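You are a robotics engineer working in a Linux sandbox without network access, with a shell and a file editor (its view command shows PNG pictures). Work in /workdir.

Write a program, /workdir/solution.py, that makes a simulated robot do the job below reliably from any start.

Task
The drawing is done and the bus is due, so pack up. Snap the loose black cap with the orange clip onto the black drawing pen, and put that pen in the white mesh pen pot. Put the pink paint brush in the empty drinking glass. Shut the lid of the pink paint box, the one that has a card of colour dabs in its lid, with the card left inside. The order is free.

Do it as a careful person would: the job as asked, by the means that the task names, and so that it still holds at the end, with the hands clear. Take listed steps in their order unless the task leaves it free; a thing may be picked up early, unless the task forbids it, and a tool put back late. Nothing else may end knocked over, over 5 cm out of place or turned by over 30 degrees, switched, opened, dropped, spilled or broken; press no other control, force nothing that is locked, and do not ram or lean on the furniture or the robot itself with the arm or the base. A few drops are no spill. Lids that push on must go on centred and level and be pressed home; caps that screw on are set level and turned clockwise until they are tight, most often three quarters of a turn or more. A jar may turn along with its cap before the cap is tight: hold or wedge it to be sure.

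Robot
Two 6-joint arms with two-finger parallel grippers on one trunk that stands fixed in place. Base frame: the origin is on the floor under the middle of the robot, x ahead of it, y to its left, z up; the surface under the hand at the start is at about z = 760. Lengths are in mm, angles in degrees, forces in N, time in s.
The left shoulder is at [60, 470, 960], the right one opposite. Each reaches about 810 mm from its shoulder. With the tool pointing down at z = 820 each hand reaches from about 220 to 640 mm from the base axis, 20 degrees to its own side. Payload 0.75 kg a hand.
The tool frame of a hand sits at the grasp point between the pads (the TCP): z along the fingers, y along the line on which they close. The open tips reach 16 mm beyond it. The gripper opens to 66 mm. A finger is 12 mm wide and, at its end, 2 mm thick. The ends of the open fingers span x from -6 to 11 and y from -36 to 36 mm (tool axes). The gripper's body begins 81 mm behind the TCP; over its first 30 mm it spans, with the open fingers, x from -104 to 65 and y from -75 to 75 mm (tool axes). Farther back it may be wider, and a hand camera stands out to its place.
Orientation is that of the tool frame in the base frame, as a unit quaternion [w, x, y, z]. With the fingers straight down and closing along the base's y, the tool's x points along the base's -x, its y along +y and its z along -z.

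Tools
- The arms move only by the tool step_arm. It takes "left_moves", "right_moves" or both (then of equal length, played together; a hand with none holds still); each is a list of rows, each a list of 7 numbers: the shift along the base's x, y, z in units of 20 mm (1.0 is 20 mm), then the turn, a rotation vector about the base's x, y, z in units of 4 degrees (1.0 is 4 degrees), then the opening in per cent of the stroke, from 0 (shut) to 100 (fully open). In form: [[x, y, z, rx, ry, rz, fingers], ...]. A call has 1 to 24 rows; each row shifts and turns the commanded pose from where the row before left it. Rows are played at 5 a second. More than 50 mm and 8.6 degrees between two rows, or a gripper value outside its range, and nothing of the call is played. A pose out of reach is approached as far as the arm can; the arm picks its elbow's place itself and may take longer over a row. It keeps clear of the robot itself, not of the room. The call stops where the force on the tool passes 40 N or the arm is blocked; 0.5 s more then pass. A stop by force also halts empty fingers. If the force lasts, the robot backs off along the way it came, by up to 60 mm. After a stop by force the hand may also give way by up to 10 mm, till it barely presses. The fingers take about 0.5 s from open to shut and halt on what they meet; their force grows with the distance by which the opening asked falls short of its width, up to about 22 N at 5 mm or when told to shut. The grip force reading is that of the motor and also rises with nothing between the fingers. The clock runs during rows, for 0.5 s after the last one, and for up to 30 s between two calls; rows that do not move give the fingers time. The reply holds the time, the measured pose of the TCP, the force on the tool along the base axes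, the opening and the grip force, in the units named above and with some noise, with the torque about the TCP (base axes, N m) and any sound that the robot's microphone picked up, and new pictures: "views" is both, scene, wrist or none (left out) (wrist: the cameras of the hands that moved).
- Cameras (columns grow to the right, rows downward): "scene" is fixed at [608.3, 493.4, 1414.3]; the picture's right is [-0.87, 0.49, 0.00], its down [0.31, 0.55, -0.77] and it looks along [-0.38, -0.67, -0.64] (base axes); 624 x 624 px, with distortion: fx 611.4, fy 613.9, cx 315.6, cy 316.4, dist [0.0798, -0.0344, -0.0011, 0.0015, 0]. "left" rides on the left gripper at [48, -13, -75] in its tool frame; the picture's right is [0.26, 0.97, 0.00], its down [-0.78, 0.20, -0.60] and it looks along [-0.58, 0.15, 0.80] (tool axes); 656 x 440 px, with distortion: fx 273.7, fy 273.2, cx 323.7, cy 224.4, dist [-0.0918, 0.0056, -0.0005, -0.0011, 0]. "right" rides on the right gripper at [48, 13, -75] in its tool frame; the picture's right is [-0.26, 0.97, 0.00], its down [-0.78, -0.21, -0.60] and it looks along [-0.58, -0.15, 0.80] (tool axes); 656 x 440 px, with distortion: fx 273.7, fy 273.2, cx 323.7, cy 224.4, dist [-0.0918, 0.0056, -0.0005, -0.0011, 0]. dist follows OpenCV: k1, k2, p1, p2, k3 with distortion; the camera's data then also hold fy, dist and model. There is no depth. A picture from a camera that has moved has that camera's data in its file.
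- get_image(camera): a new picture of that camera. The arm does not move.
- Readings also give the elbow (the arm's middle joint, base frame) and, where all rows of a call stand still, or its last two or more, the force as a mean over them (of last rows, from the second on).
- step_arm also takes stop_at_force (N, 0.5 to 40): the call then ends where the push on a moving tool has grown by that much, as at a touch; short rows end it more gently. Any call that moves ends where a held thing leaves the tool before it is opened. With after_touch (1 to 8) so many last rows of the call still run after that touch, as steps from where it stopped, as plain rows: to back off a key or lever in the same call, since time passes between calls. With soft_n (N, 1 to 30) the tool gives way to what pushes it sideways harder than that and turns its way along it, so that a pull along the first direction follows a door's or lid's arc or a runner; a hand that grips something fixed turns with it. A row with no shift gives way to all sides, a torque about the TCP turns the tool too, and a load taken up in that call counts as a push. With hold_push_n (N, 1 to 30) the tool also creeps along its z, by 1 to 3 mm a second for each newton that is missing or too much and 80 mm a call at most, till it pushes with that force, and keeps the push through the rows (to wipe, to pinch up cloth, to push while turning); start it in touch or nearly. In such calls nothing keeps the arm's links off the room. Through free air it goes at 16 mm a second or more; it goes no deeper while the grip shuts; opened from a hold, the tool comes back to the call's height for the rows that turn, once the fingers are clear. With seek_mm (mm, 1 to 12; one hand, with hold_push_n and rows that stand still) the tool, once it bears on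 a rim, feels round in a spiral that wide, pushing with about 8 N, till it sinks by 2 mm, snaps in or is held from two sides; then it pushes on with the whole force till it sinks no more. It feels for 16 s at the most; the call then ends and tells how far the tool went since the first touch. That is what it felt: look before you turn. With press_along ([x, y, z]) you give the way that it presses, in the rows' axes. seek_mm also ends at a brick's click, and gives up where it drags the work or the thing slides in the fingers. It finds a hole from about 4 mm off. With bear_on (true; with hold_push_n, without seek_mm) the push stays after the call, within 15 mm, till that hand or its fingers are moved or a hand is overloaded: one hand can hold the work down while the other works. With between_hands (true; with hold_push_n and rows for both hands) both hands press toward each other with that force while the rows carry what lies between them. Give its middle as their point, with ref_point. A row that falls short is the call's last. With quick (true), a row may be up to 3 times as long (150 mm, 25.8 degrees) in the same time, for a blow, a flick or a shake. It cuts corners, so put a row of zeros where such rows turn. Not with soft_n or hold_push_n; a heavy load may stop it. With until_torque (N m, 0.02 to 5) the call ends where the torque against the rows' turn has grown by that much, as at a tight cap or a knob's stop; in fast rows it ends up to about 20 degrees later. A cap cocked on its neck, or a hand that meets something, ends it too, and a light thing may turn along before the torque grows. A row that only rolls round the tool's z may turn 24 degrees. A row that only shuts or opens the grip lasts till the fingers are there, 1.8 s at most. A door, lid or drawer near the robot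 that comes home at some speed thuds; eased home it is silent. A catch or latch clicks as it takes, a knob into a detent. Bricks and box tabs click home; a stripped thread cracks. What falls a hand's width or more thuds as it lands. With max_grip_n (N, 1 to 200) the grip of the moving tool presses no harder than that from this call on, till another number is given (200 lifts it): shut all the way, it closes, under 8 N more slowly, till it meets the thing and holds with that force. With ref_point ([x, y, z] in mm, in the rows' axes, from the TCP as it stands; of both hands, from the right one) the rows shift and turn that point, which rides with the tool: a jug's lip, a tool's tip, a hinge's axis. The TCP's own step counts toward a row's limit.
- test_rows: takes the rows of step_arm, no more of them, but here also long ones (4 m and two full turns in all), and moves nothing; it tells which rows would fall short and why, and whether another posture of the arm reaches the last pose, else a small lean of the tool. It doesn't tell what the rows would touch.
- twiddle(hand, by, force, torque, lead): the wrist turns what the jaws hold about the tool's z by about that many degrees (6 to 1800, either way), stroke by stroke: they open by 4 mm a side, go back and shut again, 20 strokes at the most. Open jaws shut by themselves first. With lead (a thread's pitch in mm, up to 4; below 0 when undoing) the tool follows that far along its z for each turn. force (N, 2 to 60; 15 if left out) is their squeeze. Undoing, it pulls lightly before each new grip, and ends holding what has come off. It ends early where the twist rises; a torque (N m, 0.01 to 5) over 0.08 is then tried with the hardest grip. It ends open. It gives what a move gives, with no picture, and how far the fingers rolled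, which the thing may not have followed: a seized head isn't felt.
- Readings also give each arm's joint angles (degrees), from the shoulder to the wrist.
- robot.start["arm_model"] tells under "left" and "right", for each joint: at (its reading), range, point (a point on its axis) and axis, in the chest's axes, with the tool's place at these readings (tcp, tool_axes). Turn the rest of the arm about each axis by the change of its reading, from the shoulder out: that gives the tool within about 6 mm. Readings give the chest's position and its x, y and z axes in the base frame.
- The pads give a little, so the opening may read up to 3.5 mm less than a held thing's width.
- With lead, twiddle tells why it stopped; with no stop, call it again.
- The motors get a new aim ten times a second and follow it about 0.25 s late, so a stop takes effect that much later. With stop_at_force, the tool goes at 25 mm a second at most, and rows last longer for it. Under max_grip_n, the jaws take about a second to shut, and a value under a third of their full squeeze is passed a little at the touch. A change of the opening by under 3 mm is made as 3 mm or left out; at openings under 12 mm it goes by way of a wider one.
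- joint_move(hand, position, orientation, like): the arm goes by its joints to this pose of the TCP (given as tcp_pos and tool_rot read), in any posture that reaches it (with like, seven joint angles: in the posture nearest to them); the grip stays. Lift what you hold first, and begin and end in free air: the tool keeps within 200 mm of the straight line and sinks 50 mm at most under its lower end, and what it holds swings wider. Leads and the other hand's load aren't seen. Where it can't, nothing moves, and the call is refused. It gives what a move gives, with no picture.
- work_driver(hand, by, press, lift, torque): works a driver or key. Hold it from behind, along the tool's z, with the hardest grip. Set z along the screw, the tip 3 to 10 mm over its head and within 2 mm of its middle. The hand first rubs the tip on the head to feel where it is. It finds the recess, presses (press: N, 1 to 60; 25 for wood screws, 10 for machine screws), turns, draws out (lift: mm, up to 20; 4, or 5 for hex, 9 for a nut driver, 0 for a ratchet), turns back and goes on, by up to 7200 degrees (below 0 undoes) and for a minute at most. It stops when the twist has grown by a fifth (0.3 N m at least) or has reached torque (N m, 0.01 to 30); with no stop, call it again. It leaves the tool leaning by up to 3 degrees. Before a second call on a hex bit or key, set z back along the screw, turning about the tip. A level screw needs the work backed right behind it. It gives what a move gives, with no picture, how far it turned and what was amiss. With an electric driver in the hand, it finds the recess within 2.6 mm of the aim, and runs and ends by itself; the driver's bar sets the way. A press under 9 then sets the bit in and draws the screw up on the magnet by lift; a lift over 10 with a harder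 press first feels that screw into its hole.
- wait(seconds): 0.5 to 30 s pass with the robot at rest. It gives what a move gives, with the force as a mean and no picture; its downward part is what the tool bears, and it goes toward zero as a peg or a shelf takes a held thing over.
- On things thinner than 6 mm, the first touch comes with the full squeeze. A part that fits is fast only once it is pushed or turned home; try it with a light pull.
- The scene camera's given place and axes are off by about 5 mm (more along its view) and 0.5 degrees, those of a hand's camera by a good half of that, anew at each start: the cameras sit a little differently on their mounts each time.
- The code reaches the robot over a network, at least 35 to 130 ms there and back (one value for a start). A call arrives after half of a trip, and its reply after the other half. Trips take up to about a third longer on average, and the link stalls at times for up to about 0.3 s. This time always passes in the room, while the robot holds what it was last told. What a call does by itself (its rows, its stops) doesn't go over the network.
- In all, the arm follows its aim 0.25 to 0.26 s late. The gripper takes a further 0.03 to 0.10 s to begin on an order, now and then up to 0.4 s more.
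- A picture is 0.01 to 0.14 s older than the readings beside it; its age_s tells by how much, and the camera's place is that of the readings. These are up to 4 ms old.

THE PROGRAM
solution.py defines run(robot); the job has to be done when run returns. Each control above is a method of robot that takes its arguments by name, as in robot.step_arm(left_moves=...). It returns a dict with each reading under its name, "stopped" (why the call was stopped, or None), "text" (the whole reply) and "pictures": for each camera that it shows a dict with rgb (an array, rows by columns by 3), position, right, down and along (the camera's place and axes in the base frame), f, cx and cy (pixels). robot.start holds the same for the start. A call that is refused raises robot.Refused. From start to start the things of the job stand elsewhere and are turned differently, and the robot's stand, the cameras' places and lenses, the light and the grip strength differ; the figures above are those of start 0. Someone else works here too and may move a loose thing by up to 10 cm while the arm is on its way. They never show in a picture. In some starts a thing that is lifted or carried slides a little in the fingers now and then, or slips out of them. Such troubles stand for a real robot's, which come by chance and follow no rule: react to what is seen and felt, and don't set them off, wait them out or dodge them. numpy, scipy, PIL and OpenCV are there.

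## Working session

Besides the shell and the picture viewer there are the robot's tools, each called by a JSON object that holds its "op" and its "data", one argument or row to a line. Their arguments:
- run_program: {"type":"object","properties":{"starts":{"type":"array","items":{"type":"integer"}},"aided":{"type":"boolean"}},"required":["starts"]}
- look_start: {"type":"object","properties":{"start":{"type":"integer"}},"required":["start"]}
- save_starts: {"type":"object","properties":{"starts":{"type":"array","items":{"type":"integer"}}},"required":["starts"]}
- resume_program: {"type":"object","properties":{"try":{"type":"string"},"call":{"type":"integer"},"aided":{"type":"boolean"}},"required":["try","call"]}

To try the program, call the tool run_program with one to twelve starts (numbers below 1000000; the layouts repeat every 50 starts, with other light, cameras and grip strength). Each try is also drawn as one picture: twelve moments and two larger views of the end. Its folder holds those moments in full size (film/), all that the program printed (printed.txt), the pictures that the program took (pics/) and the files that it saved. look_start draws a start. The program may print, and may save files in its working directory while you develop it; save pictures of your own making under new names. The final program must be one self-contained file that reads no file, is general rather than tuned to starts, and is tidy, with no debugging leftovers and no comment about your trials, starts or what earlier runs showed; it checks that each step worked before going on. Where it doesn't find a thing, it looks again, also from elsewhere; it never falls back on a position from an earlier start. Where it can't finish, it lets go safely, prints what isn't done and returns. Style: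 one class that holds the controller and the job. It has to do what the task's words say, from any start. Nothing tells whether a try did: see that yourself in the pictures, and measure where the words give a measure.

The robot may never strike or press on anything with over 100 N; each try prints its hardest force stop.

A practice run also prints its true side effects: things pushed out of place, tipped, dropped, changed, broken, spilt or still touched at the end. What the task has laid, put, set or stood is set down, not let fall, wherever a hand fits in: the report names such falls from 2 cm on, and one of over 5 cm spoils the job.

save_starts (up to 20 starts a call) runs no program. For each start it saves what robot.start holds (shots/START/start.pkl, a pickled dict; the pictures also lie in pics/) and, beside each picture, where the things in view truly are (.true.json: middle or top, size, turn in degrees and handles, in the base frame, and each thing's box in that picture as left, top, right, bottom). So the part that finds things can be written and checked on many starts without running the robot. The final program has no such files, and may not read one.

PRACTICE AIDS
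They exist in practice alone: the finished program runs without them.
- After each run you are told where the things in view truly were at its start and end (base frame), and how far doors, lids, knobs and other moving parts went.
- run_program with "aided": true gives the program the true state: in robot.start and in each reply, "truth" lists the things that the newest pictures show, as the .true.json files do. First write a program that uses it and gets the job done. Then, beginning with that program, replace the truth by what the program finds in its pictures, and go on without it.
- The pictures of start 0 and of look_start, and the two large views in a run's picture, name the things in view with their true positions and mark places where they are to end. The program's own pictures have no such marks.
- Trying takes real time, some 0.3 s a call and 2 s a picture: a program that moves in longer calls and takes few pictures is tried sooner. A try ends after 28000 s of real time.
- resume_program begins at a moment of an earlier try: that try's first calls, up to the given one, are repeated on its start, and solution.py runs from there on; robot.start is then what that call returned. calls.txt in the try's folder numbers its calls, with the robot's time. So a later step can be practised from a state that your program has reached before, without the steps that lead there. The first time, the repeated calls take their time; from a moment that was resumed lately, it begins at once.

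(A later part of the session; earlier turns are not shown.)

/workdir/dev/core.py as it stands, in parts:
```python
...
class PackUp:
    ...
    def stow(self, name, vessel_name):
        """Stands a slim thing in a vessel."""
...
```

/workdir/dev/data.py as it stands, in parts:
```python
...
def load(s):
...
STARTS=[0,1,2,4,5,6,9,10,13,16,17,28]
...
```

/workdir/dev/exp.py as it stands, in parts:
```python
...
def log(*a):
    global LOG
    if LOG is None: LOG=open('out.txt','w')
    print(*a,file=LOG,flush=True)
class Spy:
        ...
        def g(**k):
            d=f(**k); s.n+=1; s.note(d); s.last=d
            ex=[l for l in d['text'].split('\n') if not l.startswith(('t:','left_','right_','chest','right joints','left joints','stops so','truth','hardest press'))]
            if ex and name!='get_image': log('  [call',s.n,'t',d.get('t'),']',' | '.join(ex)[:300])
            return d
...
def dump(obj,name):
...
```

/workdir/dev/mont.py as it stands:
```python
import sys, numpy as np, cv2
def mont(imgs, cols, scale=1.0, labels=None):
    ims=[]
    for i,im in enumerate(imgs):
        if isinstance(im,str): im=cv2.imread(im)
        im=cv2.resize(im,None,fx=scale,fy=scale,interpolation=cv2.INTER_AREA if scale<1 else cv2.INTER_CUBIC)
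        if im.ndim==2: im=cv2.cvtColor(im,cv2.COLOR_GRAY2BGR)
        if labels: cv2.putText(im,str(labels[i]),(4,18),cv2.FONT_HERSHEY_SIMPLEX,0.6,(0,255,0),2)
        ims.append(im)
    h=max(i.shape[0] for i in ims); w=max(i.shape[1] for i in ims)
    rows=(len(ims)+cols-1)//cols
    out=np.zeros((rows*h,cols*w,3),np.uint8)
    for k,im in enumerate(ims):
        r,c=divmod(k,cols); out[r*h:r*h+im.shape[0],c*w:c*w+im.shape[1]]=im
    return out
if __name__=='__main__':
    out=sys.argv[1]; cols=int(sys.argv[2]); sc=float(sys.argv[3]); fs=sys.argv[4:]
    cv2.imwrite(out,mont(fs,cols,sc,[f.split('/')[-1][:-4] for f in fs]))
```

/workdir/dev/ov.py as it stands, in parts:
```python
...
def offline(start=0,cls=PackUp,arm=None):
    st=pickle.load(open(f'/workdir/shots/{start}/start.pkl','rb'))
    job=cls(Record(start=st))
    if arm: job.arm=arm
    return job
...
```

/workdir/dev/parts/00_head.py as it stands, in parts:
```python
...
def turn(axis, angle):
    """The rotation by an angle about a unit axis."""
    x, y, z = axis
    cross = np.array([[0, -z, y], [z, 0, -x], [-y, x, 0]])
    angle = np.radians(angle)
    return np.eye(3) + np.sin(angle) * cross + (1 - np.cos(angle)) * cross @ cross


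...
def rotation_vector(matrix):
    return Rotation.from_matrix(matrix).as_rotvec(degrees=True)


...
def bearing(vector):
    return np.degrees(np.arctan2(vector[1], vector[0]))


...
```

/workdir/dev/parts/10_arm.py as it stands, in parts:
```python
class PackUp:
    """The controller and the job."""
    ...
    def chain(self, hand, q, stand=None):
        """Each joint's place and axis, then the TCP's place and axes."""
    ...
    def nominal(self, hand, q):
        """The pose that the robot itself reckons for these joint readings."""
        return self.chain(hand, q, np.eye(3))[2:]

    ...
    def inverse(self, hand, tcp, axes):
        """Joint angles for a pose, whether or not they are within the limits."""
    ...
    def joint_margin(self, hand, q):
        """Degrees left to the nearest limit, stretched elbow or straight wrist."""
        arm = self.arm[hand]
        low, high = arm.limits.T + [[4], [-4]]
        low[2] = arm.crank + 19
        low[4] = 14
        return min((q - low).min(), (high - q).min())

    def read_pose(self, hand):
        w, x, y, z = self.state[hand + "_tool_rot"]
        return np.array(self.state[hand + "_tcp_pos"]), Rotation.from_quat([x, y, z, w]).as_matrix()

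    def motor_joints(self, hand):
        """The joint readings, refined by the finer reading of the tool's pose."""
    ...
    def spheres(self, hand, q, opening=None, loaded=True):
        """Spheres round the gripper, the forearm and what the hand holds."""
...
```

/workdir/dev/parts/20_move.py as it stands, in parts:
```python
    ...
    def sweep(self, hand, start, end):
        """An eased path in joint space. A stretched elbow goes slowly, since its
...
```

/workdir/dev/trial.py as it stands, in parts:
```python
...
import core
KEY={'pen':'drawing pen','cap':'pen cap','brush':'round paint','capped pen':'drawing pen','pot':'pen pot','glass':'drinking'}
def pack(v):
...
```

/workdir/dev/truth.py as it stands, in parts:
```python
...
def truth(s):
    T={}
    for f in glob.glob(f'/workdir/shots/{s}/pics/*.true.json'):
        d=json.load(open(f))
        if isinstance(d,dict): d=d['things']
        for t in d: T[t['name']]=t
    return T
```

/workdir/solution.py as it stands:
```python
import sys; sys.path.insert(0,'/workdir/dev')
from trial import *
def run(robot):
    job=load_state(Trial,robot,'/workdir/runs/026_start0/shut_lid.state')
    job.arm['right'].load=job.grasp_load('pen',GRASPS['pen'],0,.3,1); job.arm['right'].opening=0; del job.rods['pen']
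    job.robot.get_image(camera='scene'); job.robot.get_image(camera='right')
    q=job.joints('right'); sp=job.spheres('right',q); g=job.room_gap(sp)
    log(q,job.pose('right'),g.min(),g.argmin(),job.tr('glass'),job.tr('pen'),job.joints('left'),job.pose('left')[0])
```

View /workdir/start0/pics/000_scene.png

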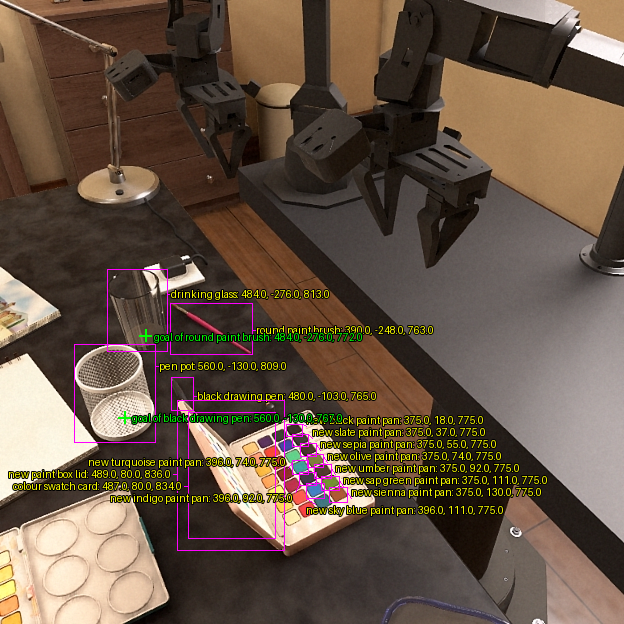

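```bash
cd /workdir; cat runs/026_start16/out.txt | cut -c1-260; ls runs/026_start16; cat dev/ov.py
```

```text
66 t120 box [452.5  278.79 760.  ] -0.7 113.5
97 t168 stock pot 0.41 glass 0.32 pen 0.23 cap 0.23 brush 0.58
97 t168 DONE take_stock
state saved at call 97 t 168.2
  [call 114 t 213.0 ] heard: click
116 t216 DONE shut_lid
state saved at call 116 t 215.8
148 t273 found pen 0.30 err [ 1.7 -0.6  0. ] tilt 90/90 9 views
149 t278   pick pen left [ 0.2  1.   0.7 -7.3 -0.8] score 33 [ 29.  47.  75.  22.  44. 102.]
153 t286   hover True 0.45 [-0.7 -1.   0. ]
155 t290     grip left 8.4 tip z 2.7
156 t291     ~ MOVED pen [ 3. -2.  1.] to [533.0, 95.0, 766.0] 90
157 t292   picked along 105.7 off 6.5 slant 111.4 width 8.4
157 t292   meeting (95, array([484., -22., 802.,  46.,  61., -84.,  59.]))
166 t316   inspect pen 12.6 3 | was along 105.7 off 6.5 slant 111.4 err [1.8 1.  0.8] tilt 61/119 | now along 107.4 off 7.2 slant 111.8 err [ 1.5 -0.7 -0.1] tilt 61/119
173 t326   let go left pen [788.0, 861.0] err [0.7 0.2 0.1] tilt 61/119
177 t330   after ([482.0, -22.0, 825.0], 119, [788.0, 861.0])
191 t360 found cap 0.33 err [1.  1.9 0.5] tilt 0/0 3 views
192 t362   pick cap left [ 1.   0.8  1.  -0.  -1. ] score 25 [ 41.  46.  71. -10.  75. -33.]
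197 t375   hover True 0.26 [-0.5 -0.9  0. ]
199 t378     grip left 11.2 tip z 14.7
201 t380   picked along 23.4 off 0.6 slant -165.1 width 11.2
201 t380   meeting (79, array([ 444.,   33.,  785.,  -29.,  169.,   58., -180.]))
213 t420   inspect cap 3.7 3 | was along 23.4 off 0.6 slant -165.1 err [ 0.  -0.9  0.6] tilt 12/12 | now along 28.3 off 0.3 slant -163.7 err [ 1.3 -1.1 -4.2] tilt 12/12
224 t441   inspect pen 2.6 3 | was along 49.5 off 0.7 slant 57.7 err [ 1.4 -1.6 -2.6] tilt 11/12 | now along 53.6 off 2.1 slant 59.5 err [ 0.7 -0.1  1.3] tilt 12/12
  [call 232 t 463.8 ] the left tool went since the first touch: [6.3, -9.0, -22.0] | stopped in row 2 (left hand): it sank and bears again, or is held from two sides; the commanded pose is now the measured one
  [call 234 t 468.4 ] stopped in row 8 (left hand): the force on the tool passed its limit at 40 N (the readings are from after the stop); the commanded pose is now the measured one
234 t468     ~ SLID cap left [ 4.7  2.  -5.7] down is [-0.2  0.3  0.9]
237 t473 TROUBLE cap_pen the cap did not snap on
237 t473   meeting (86, array([443.,  42., 789., -31., 176., 125., 180.]))
239 t492     ~ SLID pen right [ 3.  -1.3  1.6] down is [-0.8 -0.1  0.6]
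241 t506     ~ SLID pen right [-4.2 -0.2  1. ] down is [0.5 0.8 0.4]
245 t509   inspect cap 1.0 2 | was along 28.3 off 0.3 slant -163.7 err [  2.1  -0.6 -12.1] tilt 4/20 | now along 27.0 off 2.2 slant -164.8 err [  1.4  -2.4 -10.7] tilt 5/20
254 t531     ~ SLID cap left [-2.7 -2.8 -0.6] down is [ 0.9 -0.2  0.4]
256 t532   inspect pen 0.5 3 | was along 53.6 off 2.1 slant 59.5 err [-0.4 -1.   2.1] tilt 4/11 | now along 52.7 off 1.8 slant 55.8 err [-0.  -0.8  1.3] tilt 7/11
258 t542     ~ SLID cap left [ 2.4  4.1 -0.2] down is [-0.2  0.1  1. ]
  [call 261 t 551.5 ] the left tool went since the first touch: [2.6, -4.4, -12.5] | stopped in row 2 (left hand): it sank and bears again, or is held from two sides; the commanded pose is now the measured one
  [call 264 t 558.0 ] stopped in row 3 (left hand): the force on the tool passed its limit at 40 N (the readings are from after the stop); the commanded pose is now the measured one
264 t558 TROUBLE cap_pen the cap did not snap on
264 t558   meeting (80, array([440.,  36., 785., -70., 176.,  89., 180.]))
269 t579     ~ SLID pen right [-0.1  2.  -3.2] down is [-0.1  0.9  0.3]
273 t588     ~ SLID pen right [ 0.5 -2.6  2.5] down is [0.4 0.6 0.7]
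277 t590   inspect cap 3.1 3 | was along 27.0 off 2.2 slant -164.8 err [  1.1  -2.8 -10.3] tilt 5/18 | now along 26.0 off -1.3 slant -164.0 err [ 2.2  0.6 -9.6] tilt 5/18
280 t602     ~ SLID cap left [-1.2 -4.  -1. ] down is [ 0.8 -0.2  0.6]
288 t613   inspect pen 5.6 3 | was along 52.7 off 1.8 slant 55.8 err [ 1.2 -0.7  1.7] tilt 4/5 | now along 53.6 off 2.4 slant 53.2 err [ 2.2 -0.3  2.7] tilt 5/5
290 t621     ~ SLID cap left [0.3 3.2 1.4] down is [-0.3  0.1  1. ]
  [call 293 t 633.2 ] the left tool went since the first touch: [1.6, -5.9, -31.3] | stopped in row 2 (left hand): it sank and bears again, or is held from two sides; the commanded pose is now the measured one
296 t639 TROUBLE cap_pen the cap did not snap on
calls.txt
film
film.png
out.txt
pics
printed.txt
shut_lid.state
solution.py
take_stock.state
v01_find_pen.pkl
v02_hover_pen.pkl
v03_inspect_pen.pkl
v04_find_cap.pkl
v05_hover_cap.pkl
v06_inspect_cap.pkl
v07_inspect_pen.pkl
v08_inspect_cap.pkl
v09_inspect_pen.pkl
v10_inspect_cap.pkl
v11_inspect_pen.pkl
import sys; sys.path.insert(0,'/workdir/dev')
from exp import *
from mont import mont
def offline(start=0,cls=PackUp,arm=None):
    st=pickle.load(open(f'/workdir/shots/{start}/start.pkl','rb'))
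    job=cls(Record(start=st))
    if arm: job.arm=arm
    return job
def bgr(v,gamma=1.0): return (255*(np.clip(v.rgb[...,::-1],0,255)/255.)**gamma).astype(np.uint8).copy()
def poly(job,v,im,pts,col=(0,255,0),sc=1,closed=False):
    px=job.project(v,np.array(pts,float)); 
    if (px<-5e3).any(): return
    cv2.polylines(im,[np.round(((px+.5)*sc-.5)*16).astype(np.int32)],closed,col,1,cv2.LINE_AA,4)
```

```bash
cd /workdir; cat runs/026_start2/out.txt | cut -c1-220 | head -40; echo; cat runs/026_start5/out.txt | cut -c1-220; grep -l MOVED runs/*/out.txt
```

```text
64 t119 box [396.82 229.27 760.  ] -0.5 113.5
96 t165 stock pot 0.35 glass 0.32 pen 0.20 cap 0.18 brush 0.62
96 t165 DONE take_stock
state saved at call 96 t 164.6
  [call 113 t 208.1 ] heard: click
113 t208     ~ MOVED box [-3.  1.  0.] to [395.0, 232.0, 788.0] None
115 t211 DONE shut_lid
state saved at call 115 t 210.6
147 t276 found pen 0.31 err [ 1.6 -0.5  0. ] tilt 90/90 9 views
148 t282   pick pen left [ 0.3  1.   0.8 -0.1 -0.2] score 35 [ 34.  47.  77.  31.  46. 103.]
152 t291   hover True 0.44 [-0.8 -1.6  0. ]
154 t295     grip left 8.5 tip z 2.3
156 t297   picked along 106.2 off 5.3 slant 116.4 width 8.5
156 t297   meeting (96, array([393.,  -6., 785.,  54.,  62., -17.,  46.]))
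166 t326   inspect pen 14.9 3 | was along 106.2 off 5.3 slant 116.4 err [ 0.8  0.1 -0.1] tilt 62/118 | now along 108.5 off 6.1 slant 115.8 err [-0.2 -1.5 -1.4] tilt 63/118
178 t343   let go left pen [780.0, 848.0] err [ 0.6 -1.6 -1.9] tilt 63/117
182 t347   after ([395.0, -7.0, 814.0], 117, [780.0, 848.0])
195 t372 found cap 0.43 err [2.  1.  0.5] tilt 0/0 3 views
196 t374   pick cap left [ 0.7  0.6  0.9 -0.  -1. ] score 28 [ 53.  44.  78. -16.  70. -49.]
200 t383   hover True 0.29 [ 0.5 -0.5  0. ]
205 t389     grip left 11.3 tip z 15.9
207 t391   picked along 24.5 off 0.4 slant -162.0 width 11.3
207 t391   meeting (94, array([ 396.,  -10.,  785., -100.,  176.,    4.,  108.]))
218 t427   inspect cap 3.5 3 | was along 24.5 off 0.4 slant -162.0 err [ 2.9  0.1 -0. ] tilt 5/4 | now along 25.1 off 10.6 slant -164.6 err [12.5 -4.   0.1] tilt 6/4
230 t456   inspect pen 5.7 3 | was along 56.8 off 2.2 slant 69.2 err [ 0.9 -1.2  1.5] tilt 4/3 | now along 60.2 off 2.6 slant 70.9 err [ 1.  -0.7  4.8] tilt 5/3
  [call 240 t 479.8 ] the left tool went since the first touch: [0.7, -2.8, -8.5] | stopped in row 2 (left hand): it sank and bears again, or is held from two sides; the commanded pose is now the measured one
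243 t486 TROUBLE cap_pen the cap did not snap on
243 t486   meeting (94, array([410.,  36., 803., -76., 180.,  19.,  89.]))
254 t521   inspect cap 2.2 3 | was along 25.1 off 10.6 slant -164.6 err [13.4 -0.1 -0.4] tilt 0/2 | now along 24.7 off 21.4 slant -167.0 err [24.4 -0.9  1. ] tilt 3/2
266 t552   inspect pen 6.2 3 | was along 60.2 off 2.6 slant 70.9 err [ 1.3 -0.9  4.1] tilt 0/3 | now along 64.5 off 2.3 slant 71.0 err [ 1.3 -1.3  8.3] tilt 0/3
  [call 272 t 572.7 ] the left tool went since the first touch: [0.2, 0.2, -6.6] | stopped in row 2 (left hand): it sank and bears again, or is held from two sides; the commanded pose is now the measured one
275 t580 TROUBLE cap_pen the cap did not snap on
275 t580   meeting (93, array([ 411.,   21.,  789., -160.,  170.,    5.,   92.]))
287 t620   inspect cap 2.1 3 | was along 24.7 off 21.4 slant -167.0 err [  7.1 -21.2  -0.2] tilt 10/11 | now along 21.4 off 25.3 slant -159.3 err [  7.9 -24.4  -0.2] tilt 12/11
298 t642   inspect pen 3.5 3 | was along 64.5 off 2.3 slant 71.0 err [ 1.7 -0.3  8.2] tilt 10/7 | now along 61.6 off 2.6 slant 70.5 err [ 1.5 -0.4  5.3] tilt 9/7
307 t676 TROUBLE cap_pen the cap did not snap on

66 t136 box [453.2  129.42 760.  ] 0.1 115.0
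97 t186 stock pot 0.38 glass 0.37 pen 0.26 cap 0.36 brush 0.59
97 t186 DONE take_stock
state saved at call 97 t 185.5
  [call 116 t 233.6 ] heard: click
116 t234     ~ MOVED box [-3.  1.  0.] to [447.0, 131.0, 788.0] None
118 t236 DONE shut_lid
state saved at call 118 t 236.5
129 t260 found pen 0.35 err [-0.6 -1.1  0. ] tilt 90/90 3 views
129 t260   pick pen right [  0.3   0.    0.7 -18.   -0.8] score 16 [ 38.  49.  72.  14.  31. -65.]
134 t269   hover True 0.40 [0.1 0.8 0. ]
136 t272     ~ MOVED pen [3. 1. 0.] to [533.0, -52.0, 765.0] 90
136 t272     grip right 8.2 tip z 6.2
138 t275   picked along 51.1 off 9.3 slant 66.6 width 8.4
190 t380 found cap 0.28 err [0.8 1.3 0.5] tilt 0/0 14 views
191 t382   pick cap left [ 0.   1.   0.8  0.1 -0.7] score 20 [ 44.  48.  70.  20.  48. -55.]
196 t395   hover False 0.12 [ 0.5 -0.1  0. ]
196 t395 TROUBLE cap_pen the cap is no longer where it was
210 t427     ~ SLID pen right [-0.9  1.5 -3.1] down is [-0.   0.2  1. ]
225 t446     ~ SLID pen right [ 1.2 -0.7  3.4] down is [0.2 0.2 1. ]
246 t488 found cap 0.26 err [-0.4  1.3  0.5] tilt 0/0 14 views
247 t490   pick cap left [ 0.3  1.   1.  -0.2 -0.7] score 18 [ 47.  49.  66.   9.  52. -33.]
253 t505   hover True 0.17 [2.2 0.3 0. ]
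255 t508     grip left 11.3 tip z 16.7
257 t511   picked along 25.2 off -0.3 slant 164.2 width 11.3
257 t511   meeting (92, array([448.,  -2., 785., -64., 173.,  28., -72.]))
268 t548   inspect cap 1.4 3 | was along 25.2 off -0.3 slant 164.2 err [-1.5  1.  -0. ] tilt 8/8 | now along 25.5 off 0.2 slant 164.1 err [-1.   0.9 -0.3] tilt 8/8
278 t566   inspect pen 8.8 3 | was along 51.1 off 9.3 slant 66.6 err [-0.4 -1.9  2.2] tilt 7/7 | now along 51.3 off 11.0 slant 66.3 err [-0.4 -0.2  2.3] tilt 7/7
  [call 288 t 589.4 ] the left tool went since the first touch: [2.1, -5.1, -13.2] | heard: snap | stopped in row 2 (left hand): it sank and bears again, or is held from two sides; the commanded pose is now the measured 
291 t591   let go right pen [769.0, 896.0] err [-0.5  0.4  2.6] tilt 8/8
295 t595   after ([451.0, -5.0, 833.0], 9, [769.0, 897.0])
295 t595 DONE cap_pen
state saved at call 295 t 595.0
295 t595   plan_stow left None
295 t595   meeting (94, array([ 460.,  -25.,  803.,  -89.,  118.,  -62., -105.]))
308 t631   inspect capped pen 17.7 3 | was along 11.5 off 0.2 slant -15.9 err [ 0.5 -0.2  0.7] tilt 62/62 | now along 12.7 off 0.5 slant -16.4 err [0.3 0.9 1.2] tilt 62/62
314 t639   let go left capped pen [798.0, 870.0] err [0.4 1.  0.7] tilt 62/62
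315 t640     ~ SLID pen right [-27.9   0.    5.8] down is [0.8 0.2 0.5]
318 t643   after ([456.0, -30.0, 834.0], 62, [798.0, 870.0])
332 t678 found pot 0.30 [-0.8  0.3] 3 views
332 t678   plan_stow right (46, array([-173.,    9.,    3.]))
335 t694     ~ SLID cap right [ 2.6 -2.2  3.7] down is [-0.9 -0.   0.3]
345 t712   inspect capped pen 20.1 3 | was along 117.2 off 0.9 slant -117.4 err [-2.2 -1.8 -2. ] tilt 9/169 | now along 118.6 off 3.3 slant -120.3 err [ 2.5 -1.  -2.4] tilt 12/169
345 t712   plan_stow right (49, array([ -43.,   16., -136.]))
352 t729   let go right capped pen [775.0, 901.0] err [ 1.5 -1.  -3.3] tilt 15/165
354 t731     ~ MOVED pen [10.  3. -9.] to [622.0, -82.0, 828.0] 146
354 t731     ~ MOVED cap [-1. 13. -2.] to [600.0, -62.0, 782.0] 146
356 t734   after ([622.0, -82.0, 828.0], 146, [771.0, 884.0])
356 t734 DONE stow capped pen pot
state saved at call 356 t 733.5
368 t763 found brush 0.73 err [-0.8 -1.   0.8] tilt 0/1 3 views
368 t763   pick brush right [ 0.8  0.4  0.5 -0.   0.8] score 40 [  34.   41.   85.   13.   61. -122.]
374 t772   hover True 0.37 [0.6 1.5 0. ]
376 t776     grip right 6.0 tip z 1.1
378 t778   picked along 122.2 off 6.1 slant -102.6 width 6.0
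378 t778   plan_stow right (52, array([ 62.,  17., 180.]))
389 t808 found glass 0.37 [-2.  -1.1] 3 views
389 t808   plan_stow right (52, array([  4.,  17., 146.]))
393 t822   inspect brush 2.5 1 | was along 122.2 off 6.1 slant -102.6 err [-2.1 -0.6 -0.2] tilt 73/80 | now along 120.4 off 5.6 slant -107.5 err [-0.1 -1.4  1.6] tilt 77/80
393 t822   plan_stow right (52, array([ 12.,  17., 152.]))
397 t831   let go right brush [768.0, 952.0] err [ 0.1 -1.   2. ] tilt 73/74
399 t834     ~ MOVED brush [ 7. -1. -8.] to [579.0, -226.0, 852.0] 62
401 t836   after ([579.0, -226.0, 852.0], 62, [768.0, 936.0])
401 t836 DONE stow brush glass
state saved at call 401 t 835.8
runs/026_start0/out.txt
runs/026_start16/out.txt
runs/026_start2/out.txt
runs/026_start5/out.txt
```

```bash
cd /workdir/dev; cat truth.py; python3 - <<'E'
from ov import *
from truth import truth
from data import *
for s in STARTS:
    D=load(s); T0=truth(s)
    mv=[(n,np.round(np.subtract(D.truth[n]['centre'],t['centre']))) for n,t in T0.items() if n in D.truth and 'pan' not in n and np.linalg.norm(np.subtract(D.truth[n]['centre'],t['centre']))>4]
    print(s,mv)
for s in (0,2,5,16):
    d=pickle.load(open(sorted(glob.glob(f'../runs/026_start{s}/v01*'))[0],'rb')); T0=truth(s)
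    print(s,d['truth']['glass'],[t['centre'] for n,t in T0.items() if 'drinking' in n])
E
ls ../runs; head -30 ../runs/026_start2/calls.txt | cut -c1-200
```

```text
import json,glob,numpy as np
def truth(s):
    T={}
    for f in glob.glob(f'/workdir/shots/{s}/pics/*.true.json'):
        d=json.load(open(f))
        if isinstance(d,dict): d=d['things']
        for t in d: T[t['name']]=t
    return T
0 []
1 []
2 []
4 []
5 []
6 []
9 []
10 []
13 []
16 []
17 []
28 []
0 (array([ 483.59, -275.72,  813.  ]), 173.0, 0) [[484.0, -276.0, 813.0]]
2 (array([ 520.14, -101.74,  813.  ]), -63.0, 0) [[526.0, -100.0, 813.0]]
5 (array([ 560.68, -227.44,  813.  ]), 82.0, 0) [[557.0, -227.0, 813.0]]
16 (array([ 531.43, -206.24,  813.  ]), -168.0, 0) [[535.0, -204.0, 813.0]]
003_start0
004_start0
004_start4
005_start0
006_start0
006_start16
007_start0
007_start1
008_start0
009_start0
010_start0
010_start1
010_start16
010_start2
011_start0
012_start0
013_start0
014_start0
015_start0
016_start0
017_start0
017_start16
018_start1
018_start10
018_start13
018_start17
018_start2
018_start28
018_start4
018_start5
018_start6
018_start9
019_start0
020_start0
021_start0
022_start0
023_start0
024_start0
025_start0
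026_start0
026_start16
026_start2
026_start5
027_start0
1 3.0 s step_arm
2 4.8 s step_arm
3 5.8 s wait
4 5.9 s get_image
5 10.5 s step_arm
6 11.5 s wait
7 11.6 s get_image
8 14.4 s step_arm
9 15.5 s wait
10 15.5 s get_image
11 19.0 s step_arm
12 20.0 s wait
13 20.1 s get_image
14 22.9 s step_arm
15 24.0 s wait
16 24.0 s get_image
17 28.7 s step_arm
18 29.7 s wait
19 29.8 s get_image
20 32.2 s step_arm
21 33.3 s wait
22 33.3 s get_image
23 38.8 s step_arm
24 42.8 s step_arm
25 43.8 s wait
26 43.8 s get_image
27 47.6 s step_arm
28 48.6 s wait
29 48.7 s get_image
30 52.4 s step_arm
```

```bash
cd /workdir/runs/010_start2; ls . film pics | head -60; cat out.txt | head -30 | cut -c1-250; cat solution.py | head -40; cat ../../dev/exp.py | head -5; cat printed.txt | head
```

```text
.:
calls.txt
film
film.png
fr.pkl
pics
printed.txt
solution.py

film:
00_0s.png
01_23s.png
02_49s.png
03_75s.png
04_96s.png
05_117s.png
06_148s.png
07_176s.png
08_210s.png
09_247s.png
10_312s.png
11_364s.png

pics:
000_left.json
000_left.png
000_right.json
000_right.png
000_scene.json
000_scene.png
import sys; sys.path.insert(0,'/workdir/dev')
from exp import *
class D(PackUp):
    data=[]
    def follow(self,paths,free=True,**o):
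        before={h:self.motor_joints(h) for h in paths}
        ok=super().follow(paths,free,**o)
        for h in paths: self.data.append((h,ok,before[h],self.arm[h].aim.copy(),self.motor_joints(h),self.arm[h].way.copy(),np.array(paths[h][-1]),self.state[h+'_contact_force'],len(paths[h])))
        return ok
def run(robot):
    job=D(Spy(robot)); truth_world(job); rng=np.random.default_rng(1); D.data=[]
    for h in HANDS:
        job.park(job.other(h)); n=0
        while n<22:
            p=np.array([380,0,980])+rng.uniform(-1,1,3)*[120,200,100]
            arm=job.arm[h]
            ax=turn(Z,bearing(p-arm.shoulder)+rng.uniform(-70,70))@turn(Y,180-rng.uniform(0,90))@turn(Z,rng.uniform(-150,150))
            q=job.inverse(h,p,ax)
            if job.joint_margin(h,q)<8 or job.clearance(h,q)<60 or p[2]<900: continue
            n+=1
            try: job.travel(h,q)
            except Trouble as e: log(e); continue
            for k in range(3):
                d=rng.choice([-1,1],6)*rng.uniform(0.8,2,6)
                job.follow({h:[job.joints(h)+d/2,job.joints(h)+d]})
    pickle.dump(D.data,open('fr.pkl','wb'))
import sys, pickle, time, traceback; sys.path.insert(0,'/workdir/dev')
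from core import *
np.set_printoptions(precision=2,suppress=True,linewidth=160)
LOG=None
def log(*a):cat: out.txt: No such file or directory
```

```bash
cd /workdir; grep -h -B2 -A3 "robot's body" runs/*/out.txt | cut -c1-330 | head -40; cat runs/026_start0/out.txt | cut -c1-200
```

```text
133 t258     grip right 8.5 tip z 3.0
135 t260   picked along 51.2 off 6.3 slant 71.7 width 8.5
  [call 168 t 333.0 ] left hand out of reach, approached as far as the arm can: row 8 (row 8: the arm would meet the robot's body; short by 7.0 mm and 6.0 degrees)
  [call 202 t 411.4 ] left hand out of reach, approached as far as the arm can: row 15 (row 15: the arm would meet the robot's body; short by 7.0 mm and 6.0 degrees)
202 t411     ~ SLID pen right [0.6 1.7 3.1] down is [0.3 0.2 0.9]
  [call 204 t 413.6 ] left hand out of reach, approached as far as the arm can: row 4 (row 4: the arm would meet the robot's body; short by 4.0 mm and 2.0 degrees)
  [call 206 t 415.8 ] left hand out of reach, approached as far as the arm can: row 4 (row 4: the arm would meet the robot's body; short by 4.0 mm and 3.0 degrees)
206 t416 TROUBLE cap_pen the left arm was stopped on its way
  [call 246 t 489.6 ] stopped in row 16 (right hand): the force on the tool passed its limit at 40 N (the readings are from after the stop); the commanded pose is now the measured one
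246 t490     ~ SLID pen right [  1.6  -2.3 -15.9] down is [-0.4  0.5  0.8]
65 t128 box [399.12  80.17 760.  ] 0.1 116.5
96 t172 stock pot 0.44 glass 0.36 pen 0.31 cap 0.39 brush 0.69
96 t172 DONE take_stock
state saved at call 96 t 172.5
  [call 112 t 211.9 ] heard: click
114 t214 DONE shut_lid
state saved at call 114 t 214.4
126 t241 found pen 0.28 err [-0.1  0.   0. ] tilt 90/90 3 views
126 t241   pick pen right [  0.4   0.3   1.  -12.7  -0.8] score 11 [ 38.  40.  88.  12.  31. -63.]
131 t255   hover True 0.49 [ 0.2 -1.1  0. ]
133 t258     grip right 8.5 tip z 3.0
135 t260   picked along 51.2 off 6.3 slant 71.7 width 8.5
  [call 168 t 333.0 ] left hand out of reach, approached as far as the arm can: row 8 (row 8: the arm would meet the robot's body; short by 7.0 mm and 6.0 degrees)
  [call 202 t 411.4 ] left hand out of reach, approached as far as the arm can: row 15 (row 15: the arm would meet the robot's body; short by 7.0 mm and 6.0 degrees)
202 t411     ~ SLID pen right [0.6 1.7 3.1] down is [0.3 0.2 0.9]
  [call 204 t 413.6 ] left hand out of reach, approached as far as the arm can: row 4 (row 4: the arm would meet the robot's body; short by 4.0 mm and 2.0 degrees)
  [call 206 t 415.8 ] left hand out of reach, approached as far as the arm can: row 4 (row 4: the arm would meet the robot's body; short by 4.0 mm and 3.0 degrees)
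206 t416 TROUBLE cap_pen the left arm was stopped on its way
  [call 246 t 489.6 ] stopped in row 16 (right hand): the force on the tool passed its limit at 40 N (the readings are from after the stop); the commanded pose is now the measured one
246 t490     ~ SLID pen right [  1.6  -2.3 -15.9] down is [-0.4  0.5  0.8]
246 t490     ~ MOVED brush [11. 44.  4.] to [401.0, -204.0, 767.0] 4
246 t490     ~ MOVED glass [-50. -27. -19.] to [434.0, -303.0, 794.0] 87
248 t492     ~ MOVED brush [-1. 16.  2.] to [400.0, -188.0, 769.0] 5
248 t492     ~ MOVED glass [-6. 16.  0.] to [428.0, -287.0, 794.0] 87
253 t502     ~ MOVED glass [-1.  3.  1.] to [427.0, -284.0, 795.0] 87
264 t522 found cap 0.37 err [-0.3  1.1  0.5] tilt 0/0 15 views
265 t524   pick cap left [ 0.1  0.7  0.9 -0.1 -0.1] score 19 [ 53.  48.  69.  13.  46. -38.]
271 t536   hover True 0.13 [ 1.  -3.8  0. ]
273 t539     ~ MOVED brush [1. 3. 0.] to [401.0, -185.0, 769.0] 5
274 t540     grip left 10.8 tip z 17.0
276 t542   picked along 25.6 off -2.4 slant 159.4 width 10.8
276 t542   meeting (94, array([388., -64., 785., -89., 173.,  52., -92.]))
279 t564     ~ MOVED brush [ 1.  2. -5.] to [402.0, -183.0, 764.0] 1
279 t564     ~ MOVED glass [-3. 36.  3.] to [424.0, -248.0, 798.0] 82
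288 t582   inspect cap 3.6 3 | was along 25.6 off -2.4 slant 159.4 err [ 0.2  2.4 -0.5] tilt 7/7 | now along 26.8 off -0.7 slant 163.1 err [ 1.7  0.5 -1.5] tilt 10/7
289 t586     ~ SLID pen right [-2.4  0.9  2.8] down is [-0.9 -0.1  0.4]
297 t596   inspect pen 2.8 3 | was along 51.2 off 6.3 slant 71.7 err [ 7.6  5.7 -2.3] tilt 6/46 | now along 56.6 off 4.7 slant 105.1 err [2.8 2.3 2.1] tilt 38/46
  [call 306 t 618.1 ] the left tool went since the first touch: [-13.8, -18.6, -19.7]
309 t626 TROUBLE cap_pen the cap did not snap on
309 t626   meeting (86, array([421., -59., 843., -79., 160.,  31., -90.]))
317 t670     ~ SLID pen right [-2.2  1.4  3.7] down is [0.9 0.  0.5]
325 t681   inspect cap 6.3 3 | was along 26.8 off -0.7 slant 163.1 err [ 0.8  0.1 -2.3] tilt 20/21 | now along 27.1 off -0.1 slant 163.9 err [ 1.6 -0.2 -2.5] tilt 21/21
328 t694     ~ SLID pen right [ 2.2 -3.1  1.7] down is [-1.  -0.2  0. ]
335 t702   inspect pen 10.0 3 | was along 56.6 off 4.7 slant 105.1 err [ 0.  -2.9  2.9] tilt 20/19 | now along 59.7 off 9.1 slant 102.4 err [1.4 2.4 4.9] tilt 18/19
  [call 344 t 721.4 ] the left tool went since the first touch: [8.1, -14.5, -32.1] | heard: snap | stopped in row 2 (left hand): it sank and bears again, or is held from two sides; the commanded pose
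344 t721     ~ MOVED glass [ 15. -90.  -4.] to [439.0, -338.0, 794.0] 87
347 t723   let go right pen [813.0, 938.0] err [0.8 2.6 5.9] tilt 20/18
351 t727   after ([427.0, -70.0, 876.0], 18, [813.0, 938.0])
351 t727 DONE cap_pen
state saved at call 351 t 726.7
351 t727   plan_stow left None
351 t727   meeting (93, array([ 405.,  -67.,  815.,  -97.,  111., -151.,  148.]))
366 t772   inspect capped pen 19.3 3 | was along 9.9 off -0.1 slant -16.1 err [ 1.8 -1.  -3.6] tilt 69/70 | now along 11.2 off -2.1 slant -17.3 err [ 0.2 -0.6 -0.3] tilt 70/70
376 t795   let go left capped pen [809.0, 865.0] err [ 0.6 -0.9  0.5] tilt 70/70
377 t796     ~ SLID pen right [45.2  1.4 14.7] down is [-0.7  0.1  0.7]
380 t799   after ([404.0, -72.0, 838.0], 70, [810.0, 866.0])
393 t827 found pot 0.32 [-0.8  0.3] 3 views
393 t827   plan_stow right (51, array([76., 16.,  0.]))
405 t858   inspect capped pen 21.6 3 | was along 113.1 off -1.1 slant 118.4 err [ 0.8 -4.2 -0.7] tilt 15/165 | now along 112.0 off 1.4 slant 118.7 err [ 1.5 -1.3 -0.4] tilt 15/165
405 t858   plan_stow right (52, array([71., 17.,  0.]))
411 t874   let go right capped pen [773.0, 898.0] err [ 0.9 -0.8 -0.5] tilt 17/163
413 t876     ~ MOVED pen [ 2. 10. -3.] to [563.0, -113.0, 832.0] 154
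413 t876     ~ MOVED cap [1. 3. 0.] to [557.0, -135.0, 783.0] 154
415 t878   after ([563.0, -113.0, 832.0], 154, [772.0, 892.0])
415 t878 DONE stow capped pen pot
state saved at call 415 t 878.2
440 t937 found brush 0.75 err [ 0.2 -1.1  0.8] tilt 0/1 6 views
440 t937   pick brush right [ 0.7  0.1  0.  -0.1  0.4] score 38 [ 39.  34.  98.  -4.  51. -50.]
445 t944   hover True 0.70 [ 0.4 -3.1  0. ]
447 t948     ~ MOVED brush [-1.  3. -1.] to [401.0, -180.0, 763.0] 1
447 t948     grip right 6.2 tip z -0.9
449 t950   picked along 120.9 off 4.4 slant -86.4 width 6.0
449 t950   plan_stow right (51, array([-10.,  17., 180.]))
450 t957     ~ SLID brush right [ 0.7 -0.5 -5.8] down is [-0.1 -0.   1. ]
450 t957     ~ MOVED glass [-4. -1.  0.] to [435.0, -339.0, 794.0] 87
545 t1121     ~ SLID brush right [-3.1 -1.3  1.7] down is [-0.6  0.7  0.3]
597 t1208     ~ SLID brush right [-3.8  0.3 -0. ] down is [0.3 0.2 0.9]
605 t1218     ~ SLID brush right [-2.9  2.   0.6] down is [ 0.3 -0.2  0.9]
634 t1264     ~ SLID brush right [ 0.5 -2.2 -2.9] down is [-0.1  0.6  0.8]
638 t1272 TROUBLE stow the glass was not found
```

```bash
cd /workdir
cat > solution.py <<'E'
import sys; sys.path.insert(0,'/workdir/dev')
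from exp import *
def run(robot):
    job=PackUp(robot); rng=np.random.default_rng(0); out=[]
    h='left'; t0,a0=job.read_pose(h); n=0
    while n<260:
        p=rng.uniform([150,-100,800],[380,420,1150])
        ax=turn(Z,bearing(p-job.arm[h].shoulder)+rng.uniform(-60,60))@turn(X,rng.uniform(-30,30))@turn(Y,180-rng.uniform(-25,60))@turn(Z,rng.uniform(-110,110))
        q=job.inverse(h,p,ax)
        if job.joint_margin(h,q)<8 or abs(q[3])>100: continue
        n+=1
        path=job.sweep(h,job.motor_joints(h),q); path=[path[int(i)] for i in np.linspace(0,len(path)-1,6)[1:]]
        poses=[(t0,a0)]+[job.nominal(h,x) for x in path]
        rows=[[*((b[0]-a[0])/20),*(rotation_vector(b[1]@a[1].T)/4),100] for a,b in zip(poses,poses[1:])]
        try: r=robot.test_rows(left_moves=np.array(rows).tolist()); out.append((path,r['text']))
        except robot.Refused as e: out.append((path,'REFUSED '+str(e)))
    pickle.dump(out,open('probe.pkl','wb'))
    for o in out[:6]: print(o[1][:300])
E
```

```text
(no output)
```

{"op": "run_program", "data": {
  "starts": [0],
  "aided": true
}}

```text
start 0: the program ran to its end; ended at 15 s after 260 calls; force stops 0; side effects: none; picture: runs/028_start0/film.png
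truly, at the start (base frame, mm): black drawing pen middle [480.0, -103.0, 765.0], turned 0.0 degrees; pen pot middle [560.0, -130.0, 809.0], turned -90.0 degrees; round paint brush middle [390.0, -248.0, 763.0], turned -69.0 degrees; drinking glass middle [484.0, -276.0, 813.0], turned 173.0 degrees; new paint box lid middle [489.0, 80.0, 836.0], turned to 112.7 degrees (shut 0.0, open 185.0); new umber paint pan middle [375.0, 92.0, 775.0], turned -90.0 degrees; new olive paint pan middle [375.0, 74.0, 775.0], turned -90.0 degrees; new sap green paint pan middle [375.0, 111.0, 775.0], turned -90.0 degrees; new sepia paint pan middle [375.0, 55.0, 775.0], turned -90.0 degrees; new sienna paint pan middle [375.0, 130.0, 775.0], turned -90.0 degrees; colour swatch card middle [487.0, 80.0, 834.0], turned -90.0 degrees; new slate paint pan middle [375.0, 37.0, 775.0], turned -90.0 degrees; new indigo paint pan middle [396.0, 92.0, 775.0], turned -90.0 degrees; new turquoise paint pan middle [396.0, 74.0, 775.0], turned -90.0 degrees; new black paint pan middle [375.0, 18.0, 775.0], turned -90.0 degrees; new sky blue paint pan middle [396.0, 111.0, 775.0], turned -90.0 degrees
truly, at the end (base frame, mm): black drawing pen middle [480.0, -103.0, 765.0], turned 0.0 degrees; pen pot middle [560.0, -130.0, 809.0], turned -90.0 degrees; round paint brush middle [390.0, -248.0, 763.0], turned -69.0 degrees; drinking glass middle [484.0, -276.0, 813.0], turned 173.0 degrees; new paint box lid middle [489.0, 80.0, 836.0], turned to 112.7 degrees (shut 0.0, open 185.0); new umber paint pan middle [375.0, 92.0, 775.0], turned -90.0 degrees; new olive paint pan middle [375.0, 74.0, 775.0], turned -90.0 degrees; new sap green paint pan middle [375.0, 111.0, 775.0], turned -90.0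 degrees; new sepia paint pan middle [375.0, 55.0, 775.0], turned -90.0 degrees; new sienna paint pan middle [375.0, 130.0, 775.0], turned -90.0 degrees; colour swatch card middle [487.0, 80.0, 834.0], turned -90.0 degrees; new slate paint pan middle [375.0, 37.0, 775.0], turned -90.0 degrees; new indigo paint pan middle [396.0, 92.0, 775.0], turned -90.0 degrees; new turquoise paint pan middle [396.0, 74.0, 775.0], turned -90.0 degrees; new black paint pan middle [375.0, 18.0, 775.0], turned -90.0 degrees; new sky blue paint pan middle [396.0, 111.0, 775.0], turned -90.0 degrees
truly, parts that move: new paint box lid turns from 0 (shut) to 185 (open) degrees: 112.7 at the start, 112.7 to 112.7 on the way, 112.7 at the end
every row is in reach
every row is in reach
every row is in reach
every row is in reach
every row is in reach
every row is in reach
```

```bash
cd /workdir/dev; python3 - <<'E'
from ov import *
import re
job=offline(0); out=pickle.load(open('../runs/028_start0/probe.pkl','rb'))
from collections import Counter
print(Counter(re.sub(r'[\d.]+','N',t)[:150] for p,t in out).most_common(8))
R=[]
for path,t in out:
    q=path[-1]; sp=job.spheres('left',q); pl,_,tcp,ax=job.chain('left',q)
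    bad='body' in t
    out_=np.abs(sp[:,:3])-PLATFORM; g=(np.linalg.norm(np.maximum(out_,0),axis=1)+np.minimum(out_.max(1),0)-sp[:,3])
    R.append((g.min(),bad,tcp,pl[3],ax[:,2],ax[:,0],t))
for r in sorted(R,key=lambda r:r[0]):
    if r[1] and r[0]>15 or (not r[1] and r[0]<20): print('%.0f'%r[0],r[1],np.round(r[2]),np.round(r[3]),np.round(r[4],1),np.round(r[5],1),re.findall(r'short by[^)]*',r[6])[-1:])
E
```

```text
[('every row is in reach', 249), ("left hand would fall short: row N (row N: the arm would meet the robot's body; short by N mm and N degrees; no clear posture reaches the last pose fro", 11)]
-11 False [247. 205. 843.] [105. 185. 981.] [ 0.7  0.1 -0.7] [0.  1.  0.2] []
-6 False [153. 151. 864.] [-20. 158. 964.] [ 0.9 -0.  -0.5] [-0.3  0.8 -0.5] []
-0 False [216. 299. 806.] [254. 449. 933.] [-0.2 -0.7 -0.6] [-0.7  0.5 -0.4] []
10 False [270. 122. 814.] [178.  92. 989.] [ 0.5  0.1 -0.9] [0.9 0.1 0.5] []
11 False [191. 150. 846.] [ 214.  261. 1010.] [-0.1 -0.6 -0.8] [-0.7  0.6 -0.3] []
12 False [211. 332. 861.] [  72.  331. 1004.] [ 0.7  0.  -0.7] [0.6 0.5 0.6] []
17 False [227. 317. 844.] [ 195.  310. 1041.] [ 0.2  0.  -1. ] [0.7 0.7 0.1] []
19 False [232. 379. 850.] [ 257.  406. 1046.] [-0.1 -0.1 -1. ] [ 0.   1.  -0.1] []
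```

```bash
cd /workdir/dev; python3 - <<'E'
from ov import *
import re
job=offline(0); out=pickle.load(open('../runs/028_start0/probe.pkl','rb'))
for path,t in out:
    q=path[-1]; sp=job.spheres('left',q); pl,_,tcp,ax=job.chain('left',q)
    out_=np.abs(sp[:,:3])-PLATFORM; g=(np.linalg.norm(np.maximum(out_,0),axis=1)+np.minimum(out_.max(1),0)-sp[:,3])
    if 'body' in t: print('%.0f'%g.min(),g.argmin(),np.round(q),np.round(tcp),np.round(pl[3]),np.round(ax[:,2],1),np.round(ax[:,0],1),re.findall(r'short by[^;]*',t)[-1:])
q=np.array([70,10,110,0,60,0.]); print(job.chain('left',q))
E
grep -n -i "body" ../runs/026_start0/calls.txt | head; python3 - <<'E'
import pickle
st=pickle.load(open('/workdir/shots/0/start.pkl','rb')); print(st['text'][:1500]); print(st.keys())
E
```

```text
-23 6 [  60.   16.  124.   43.   31. -100.] [191. 102. 822.] [ 226.  182. 1001.] [-0.2 -0.4 -0.9] [ 0.5  0.7 -0.4] ['short by 28.0 mm and 10.0 degrees']
-21 7 [ 50.   0. 147.  -0.  39.  17.] [188. 320. 808.] [ 203.  301. 1006.] [-0.1  0.1 -1. ] [-0.8  0.5  0.1] ['short by 42.0 mm and 3.0 degrees']
-12 7 [ -18.    5.  163.   63.   44. -143.] [213. 388. 809.] [203. 515. 962.] [ 0.1 -0.6 -0.8] [-0.4  0.7 -0.6] ['short by 20.0 mm and 4.0 degrees']
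-19 1 [ 65.  31. 109.  96.  43. -40.] [153. -42. 856.] [231. 111. 959.] [-0.4 -0.8 -0.5] [-0.9  0.4  0. ] ['short by 11.0 mm and 2.0 degrees']
-33 5 [ 81.  31.  93. -11.  60.  49.] [161.  39. 823.] [ 132.   22. 1020.] [ 0.1  0.1 -1. ] [-0.8  0.6 -0.1] ['short by 32.0 mm and 5.0 degrees']
-14 5 [  33.   -6.  154.   -2.   54. -120.] [159. 411. 826.] [ 218.  367. 1012.] [-0.3  0.2 -0.9] [ 0.9  0.5 -0.2] ['short by 46.0 mm and 15.0 degrees']
-56 8 [ 90.  25. 128. -92.  40.  55.] [185.  77. 805.] [ 58. 152. 939.] [ 0.6 -0.4 -0.7] [ 0.5  0.9 -0. ] ['short by 72.0 mm and 25.0 degrees']
-37 6 [ 62.  10. 135.  14.  35. -89.] [169. 205. 801.] [194. 220. 999.] [-0.1 -0.1 -1. ] [ 0.7  0.6 -0.1] ['short by 67.0 mm and 25.0 degrees']
-32 5 [ 65.  17. 124.   5.  59. -86.] [155. 226. 806.] [200. 169. 992.] [-0.2  0.3 -0.9] [ 0.8  0.5 -0. ] ['short by 46.0 mm and 19.0 degrees']
-12 1 [ 73.   7. 129. -24.  42. 161.] [204. 179. 843.] [ 147.  179. 1034.] [ 0.3  0.  -1. ] [-0.3 -0.9 -0.1] ['short by 12.0 mm and 2.0 degrees']
-3 6 [ 66.  34.  87.   9.  70. -57.] [210.  62. 824.] [ 254.   38. 1017.] [-0.2  0.1 -1. ] [ 0.5  0.9 -0. ] ['short by 10.0 mm and 5.0 degrees']
(array([[  60.  ,  470.1 ,  960.2 ],
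       [  60.  ,  470.1 ,  960.2 ],
       [  97.88,  366.04, 1245.35],
       [ 186.73,  121.92, 1095.36],
       [ 186.73,  121.92, 1095.36],
       [ 186.73,  121.92, 1095.36]]), array([[-0.  , -0.  , -1.  ],
       [ 0.94,  0.34,  0.  ],
       [ 0.94,  0.34,  0.  ],
       [-0.3 ,  0.81,  0.5 ],
       [ 0.94,  0.34,  0.  ],
       [-0.  ,  0.  ,  1.  ]]), array([186.73, 121.92, 895.64]), array([[-0.34,  0.94,  0.  ],
       [ 0.94,  0.34, -0.  ],
       [-0.  ,  0.  , -1.  ]]))
t: 0.0
left_tcp_pos: [277.3, 86.7, 1078.2]
left_tool_rot: [-0.003, 0.001, 1.0, 0.005]
left_contact_force: [-0.4, 0.2, 0.8]
left_ft_torque: [-0.02, 0.01, -0.02]
left_grip_width: 66.0
left_grip_force: 0.0
left_joint angles: [60.5, 17.5, 0.0, 62.9, -0.1, 100.3, 60.3]
left_elbow: [132.1, 342.0, 1228.0]
right_tcp_pos: [350.4, -228.6, 1051.9]
right_tool_rot: [-0.004, -0.001, 1.0, -0.003]
right_contact_force: [0.2, -0.7, 0.3]
right_ft_torque: [-0.02, -0.01, 0.0]
right_grip_width: 66.0
right_grip_force: 0.1
right_joint angles: [39.7, 3.8, 0.0, 86.9, 0.1, 89.9, 39.5]
right_elbow: [121.0, -419.0, 1254.8]
chest position: [-0.0, 0.1, 960.2]
chest axes: [[1.0, 0.0, 0.0], [0.0, 1.0, 0.0], [0.0, 0.0, 1.0]]
dict_keys(['stopped', 'text', 't', 'left_tcp_pos', 'left_tool_rot', 'left_contact_force', 'left_ft_torque', 'left_grip_width', 'left_grip_force', 'left_joint angles', 'left_elbow', 'right_tcp_pos', 'right_tool_rot', 'right_contact_force', 'right_ft_torque', 'right_grip_width', 'right_grip_force', 'right_joint angles', 'right_elbow', 'chest position', 'chest axes', 'pictures', 'arm_model'])
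```

```bash
cd /workdir; cat > solution.py <<'E'
import sys; sys.path.insert(0,'/workdir/dev')
from exp import *
def run(robot):
    job=PackUp(robot); rng=np.random.default_rng(0); out=[]
    h='left'; t0,a0=job.read_pose(h); n=0
    log(job.arm[h].limits)
    while n<300:
        q=rng.uniform([30,-10,50,-130,14,-175],[85,50,140,130,125,175])
        sp=job.spheres(h,q)
        if job.joint_margin(h,q)<3 or (sp[:,2]-sp[:,3]).min()<860 or sp[:,1].min()<-60: continue
        n+=1
        path=job.sweep(h,job.motor_joints(h),q); path=[path[int(i)] for i in np.linspace(0,len(path)-1,9)[1:]]
        poses=[(t0,a0)]+[job.nominal(h,x) for x in path]
        rows=[[*((b[0]-a[0])/20),*(rotation_vector(b[1]@a[1].T)/4),100] for a,b in zip(poses,poses[1:])]
        try: r=robot.test_rows(left_moves=np.array(rows).tolist()); out.append((path,r['text']))
        except robot.Refused as e: out.append((path,'REFUSED '+str(e)))
    pickle.dump(out,open('probe.pkl','wb'))
E
```

```text
(no output)
```

{"op": "run_program", "data": {
  "starts": [0],
  "aided": true
}}

```text
start 0: the program ran to its end; ended at 17 s after 300 calls; force stops 0; side effects: none; picture: runs/029_start0/film.png
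truly, at the start (base frame, mm): black drawing pen middle [480.0, -103.0, 765.0], turned 0.0 degrees; pen pot middle [560.0, -130.0, 809.0], turned -90.0 degrees; round paint brush middle [390.0, -248.0, 763.0], turned -69.0 degrees; drinking glass middle [484.0, -276.0, 813.0], turned 173.0 degrees; new paint box lid middle [489.0, 80.0, 836.0], turned to 112.7 degrees (shut 0.0, open 185.0); new umber paint pan middle [375.0, 92.0, 775.0], turned -90.0 degrees; new olive paint pan middle [375.0, 74.0, 775.0], turned -90.0 degrees; new sap green paint pan middle [375.0, 111.0, 775.0], turned -90.0 degrees; new sepia paint pan middle [375.0, 55.0, 775.0], turned -90.0 degrees; new sienna paint pan middle [375.0, 130.0, 775.0], turned -90.0 degrees; colour swatch card middle [487.0, 80.0, 834.0], turned -90.0 degrees; new slate paint pan middle [375.0, 37.0, 775.0], turned -90.0 degrees; new indigo paint pan middle [396.0, 92.0, 775.0], turned -90.0 degrees; new turquoise paint pan middle [396.0, 74.0, 775.0], turned -90.0 degrees; new black paint pan middle [375.0, 18.0, 775.0], turned -90.0 degrees; new sky blue paint pan middle [396.0, 111.0, 775.0], turned -90.0 degrees
truly, at the end (base frame, mm): black drawing pen middle [480.0, -103.0, 765.0], turned 0.0 degrees; pen pot middle [560.0, -130.0, 809.0], turned -90.0 degrees; round paint brush middle [390.0, -248.0, 763.0], turned -69.0 degrees; drinking glass middle [484.0, -276.0, 813.0], turned 173.0 degrees; new paint box lid middle [489.0, 80.0, 836.0], turned to 112.7 degrees (shut 0.0, open 185.0); new umber paint pan middle [375.0, 92.0, 775.0], turned -90.0 degrees; new olive paint pan middle [375.0, 74.0, 775.0], turned -90.0 degrees; new sap green paint pan middle [375.0, 111.0, 775.0], turned -90.0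 degrees; new sepia paint pan middle [375.0, 55.0, 775.0], turned -90.0 degrees; new sienna paint pan middle [375.0, 130.0, 775.0], turned -90.0 degrees; colour swatch card middle [487.0, 80.0, 834.0], turned -90.0 degrees; new slate paint pan middle [375.0, 37.0, 775.0], turned -90.0 degrees; new indigo paint pan middle [396.0, 92.0, 775.0], turned -90.0 degrees; new turquoise paint pan middle [396.0, 74.0, 775.0], turned -90.0 degrees; new black paint pan middle [375.0, 18.0, 775.0], turned -90.0 degrees; new sky blue paint pan middle [396.0, 111.0, 775.0], turned -90.0 degrees
truly, parts that move: new paint box lid turns from 0 (shut) to 185 (open) degrees: 112.7 at the start, 112.7 to 112.7 on the way, 112.7 at the end
```

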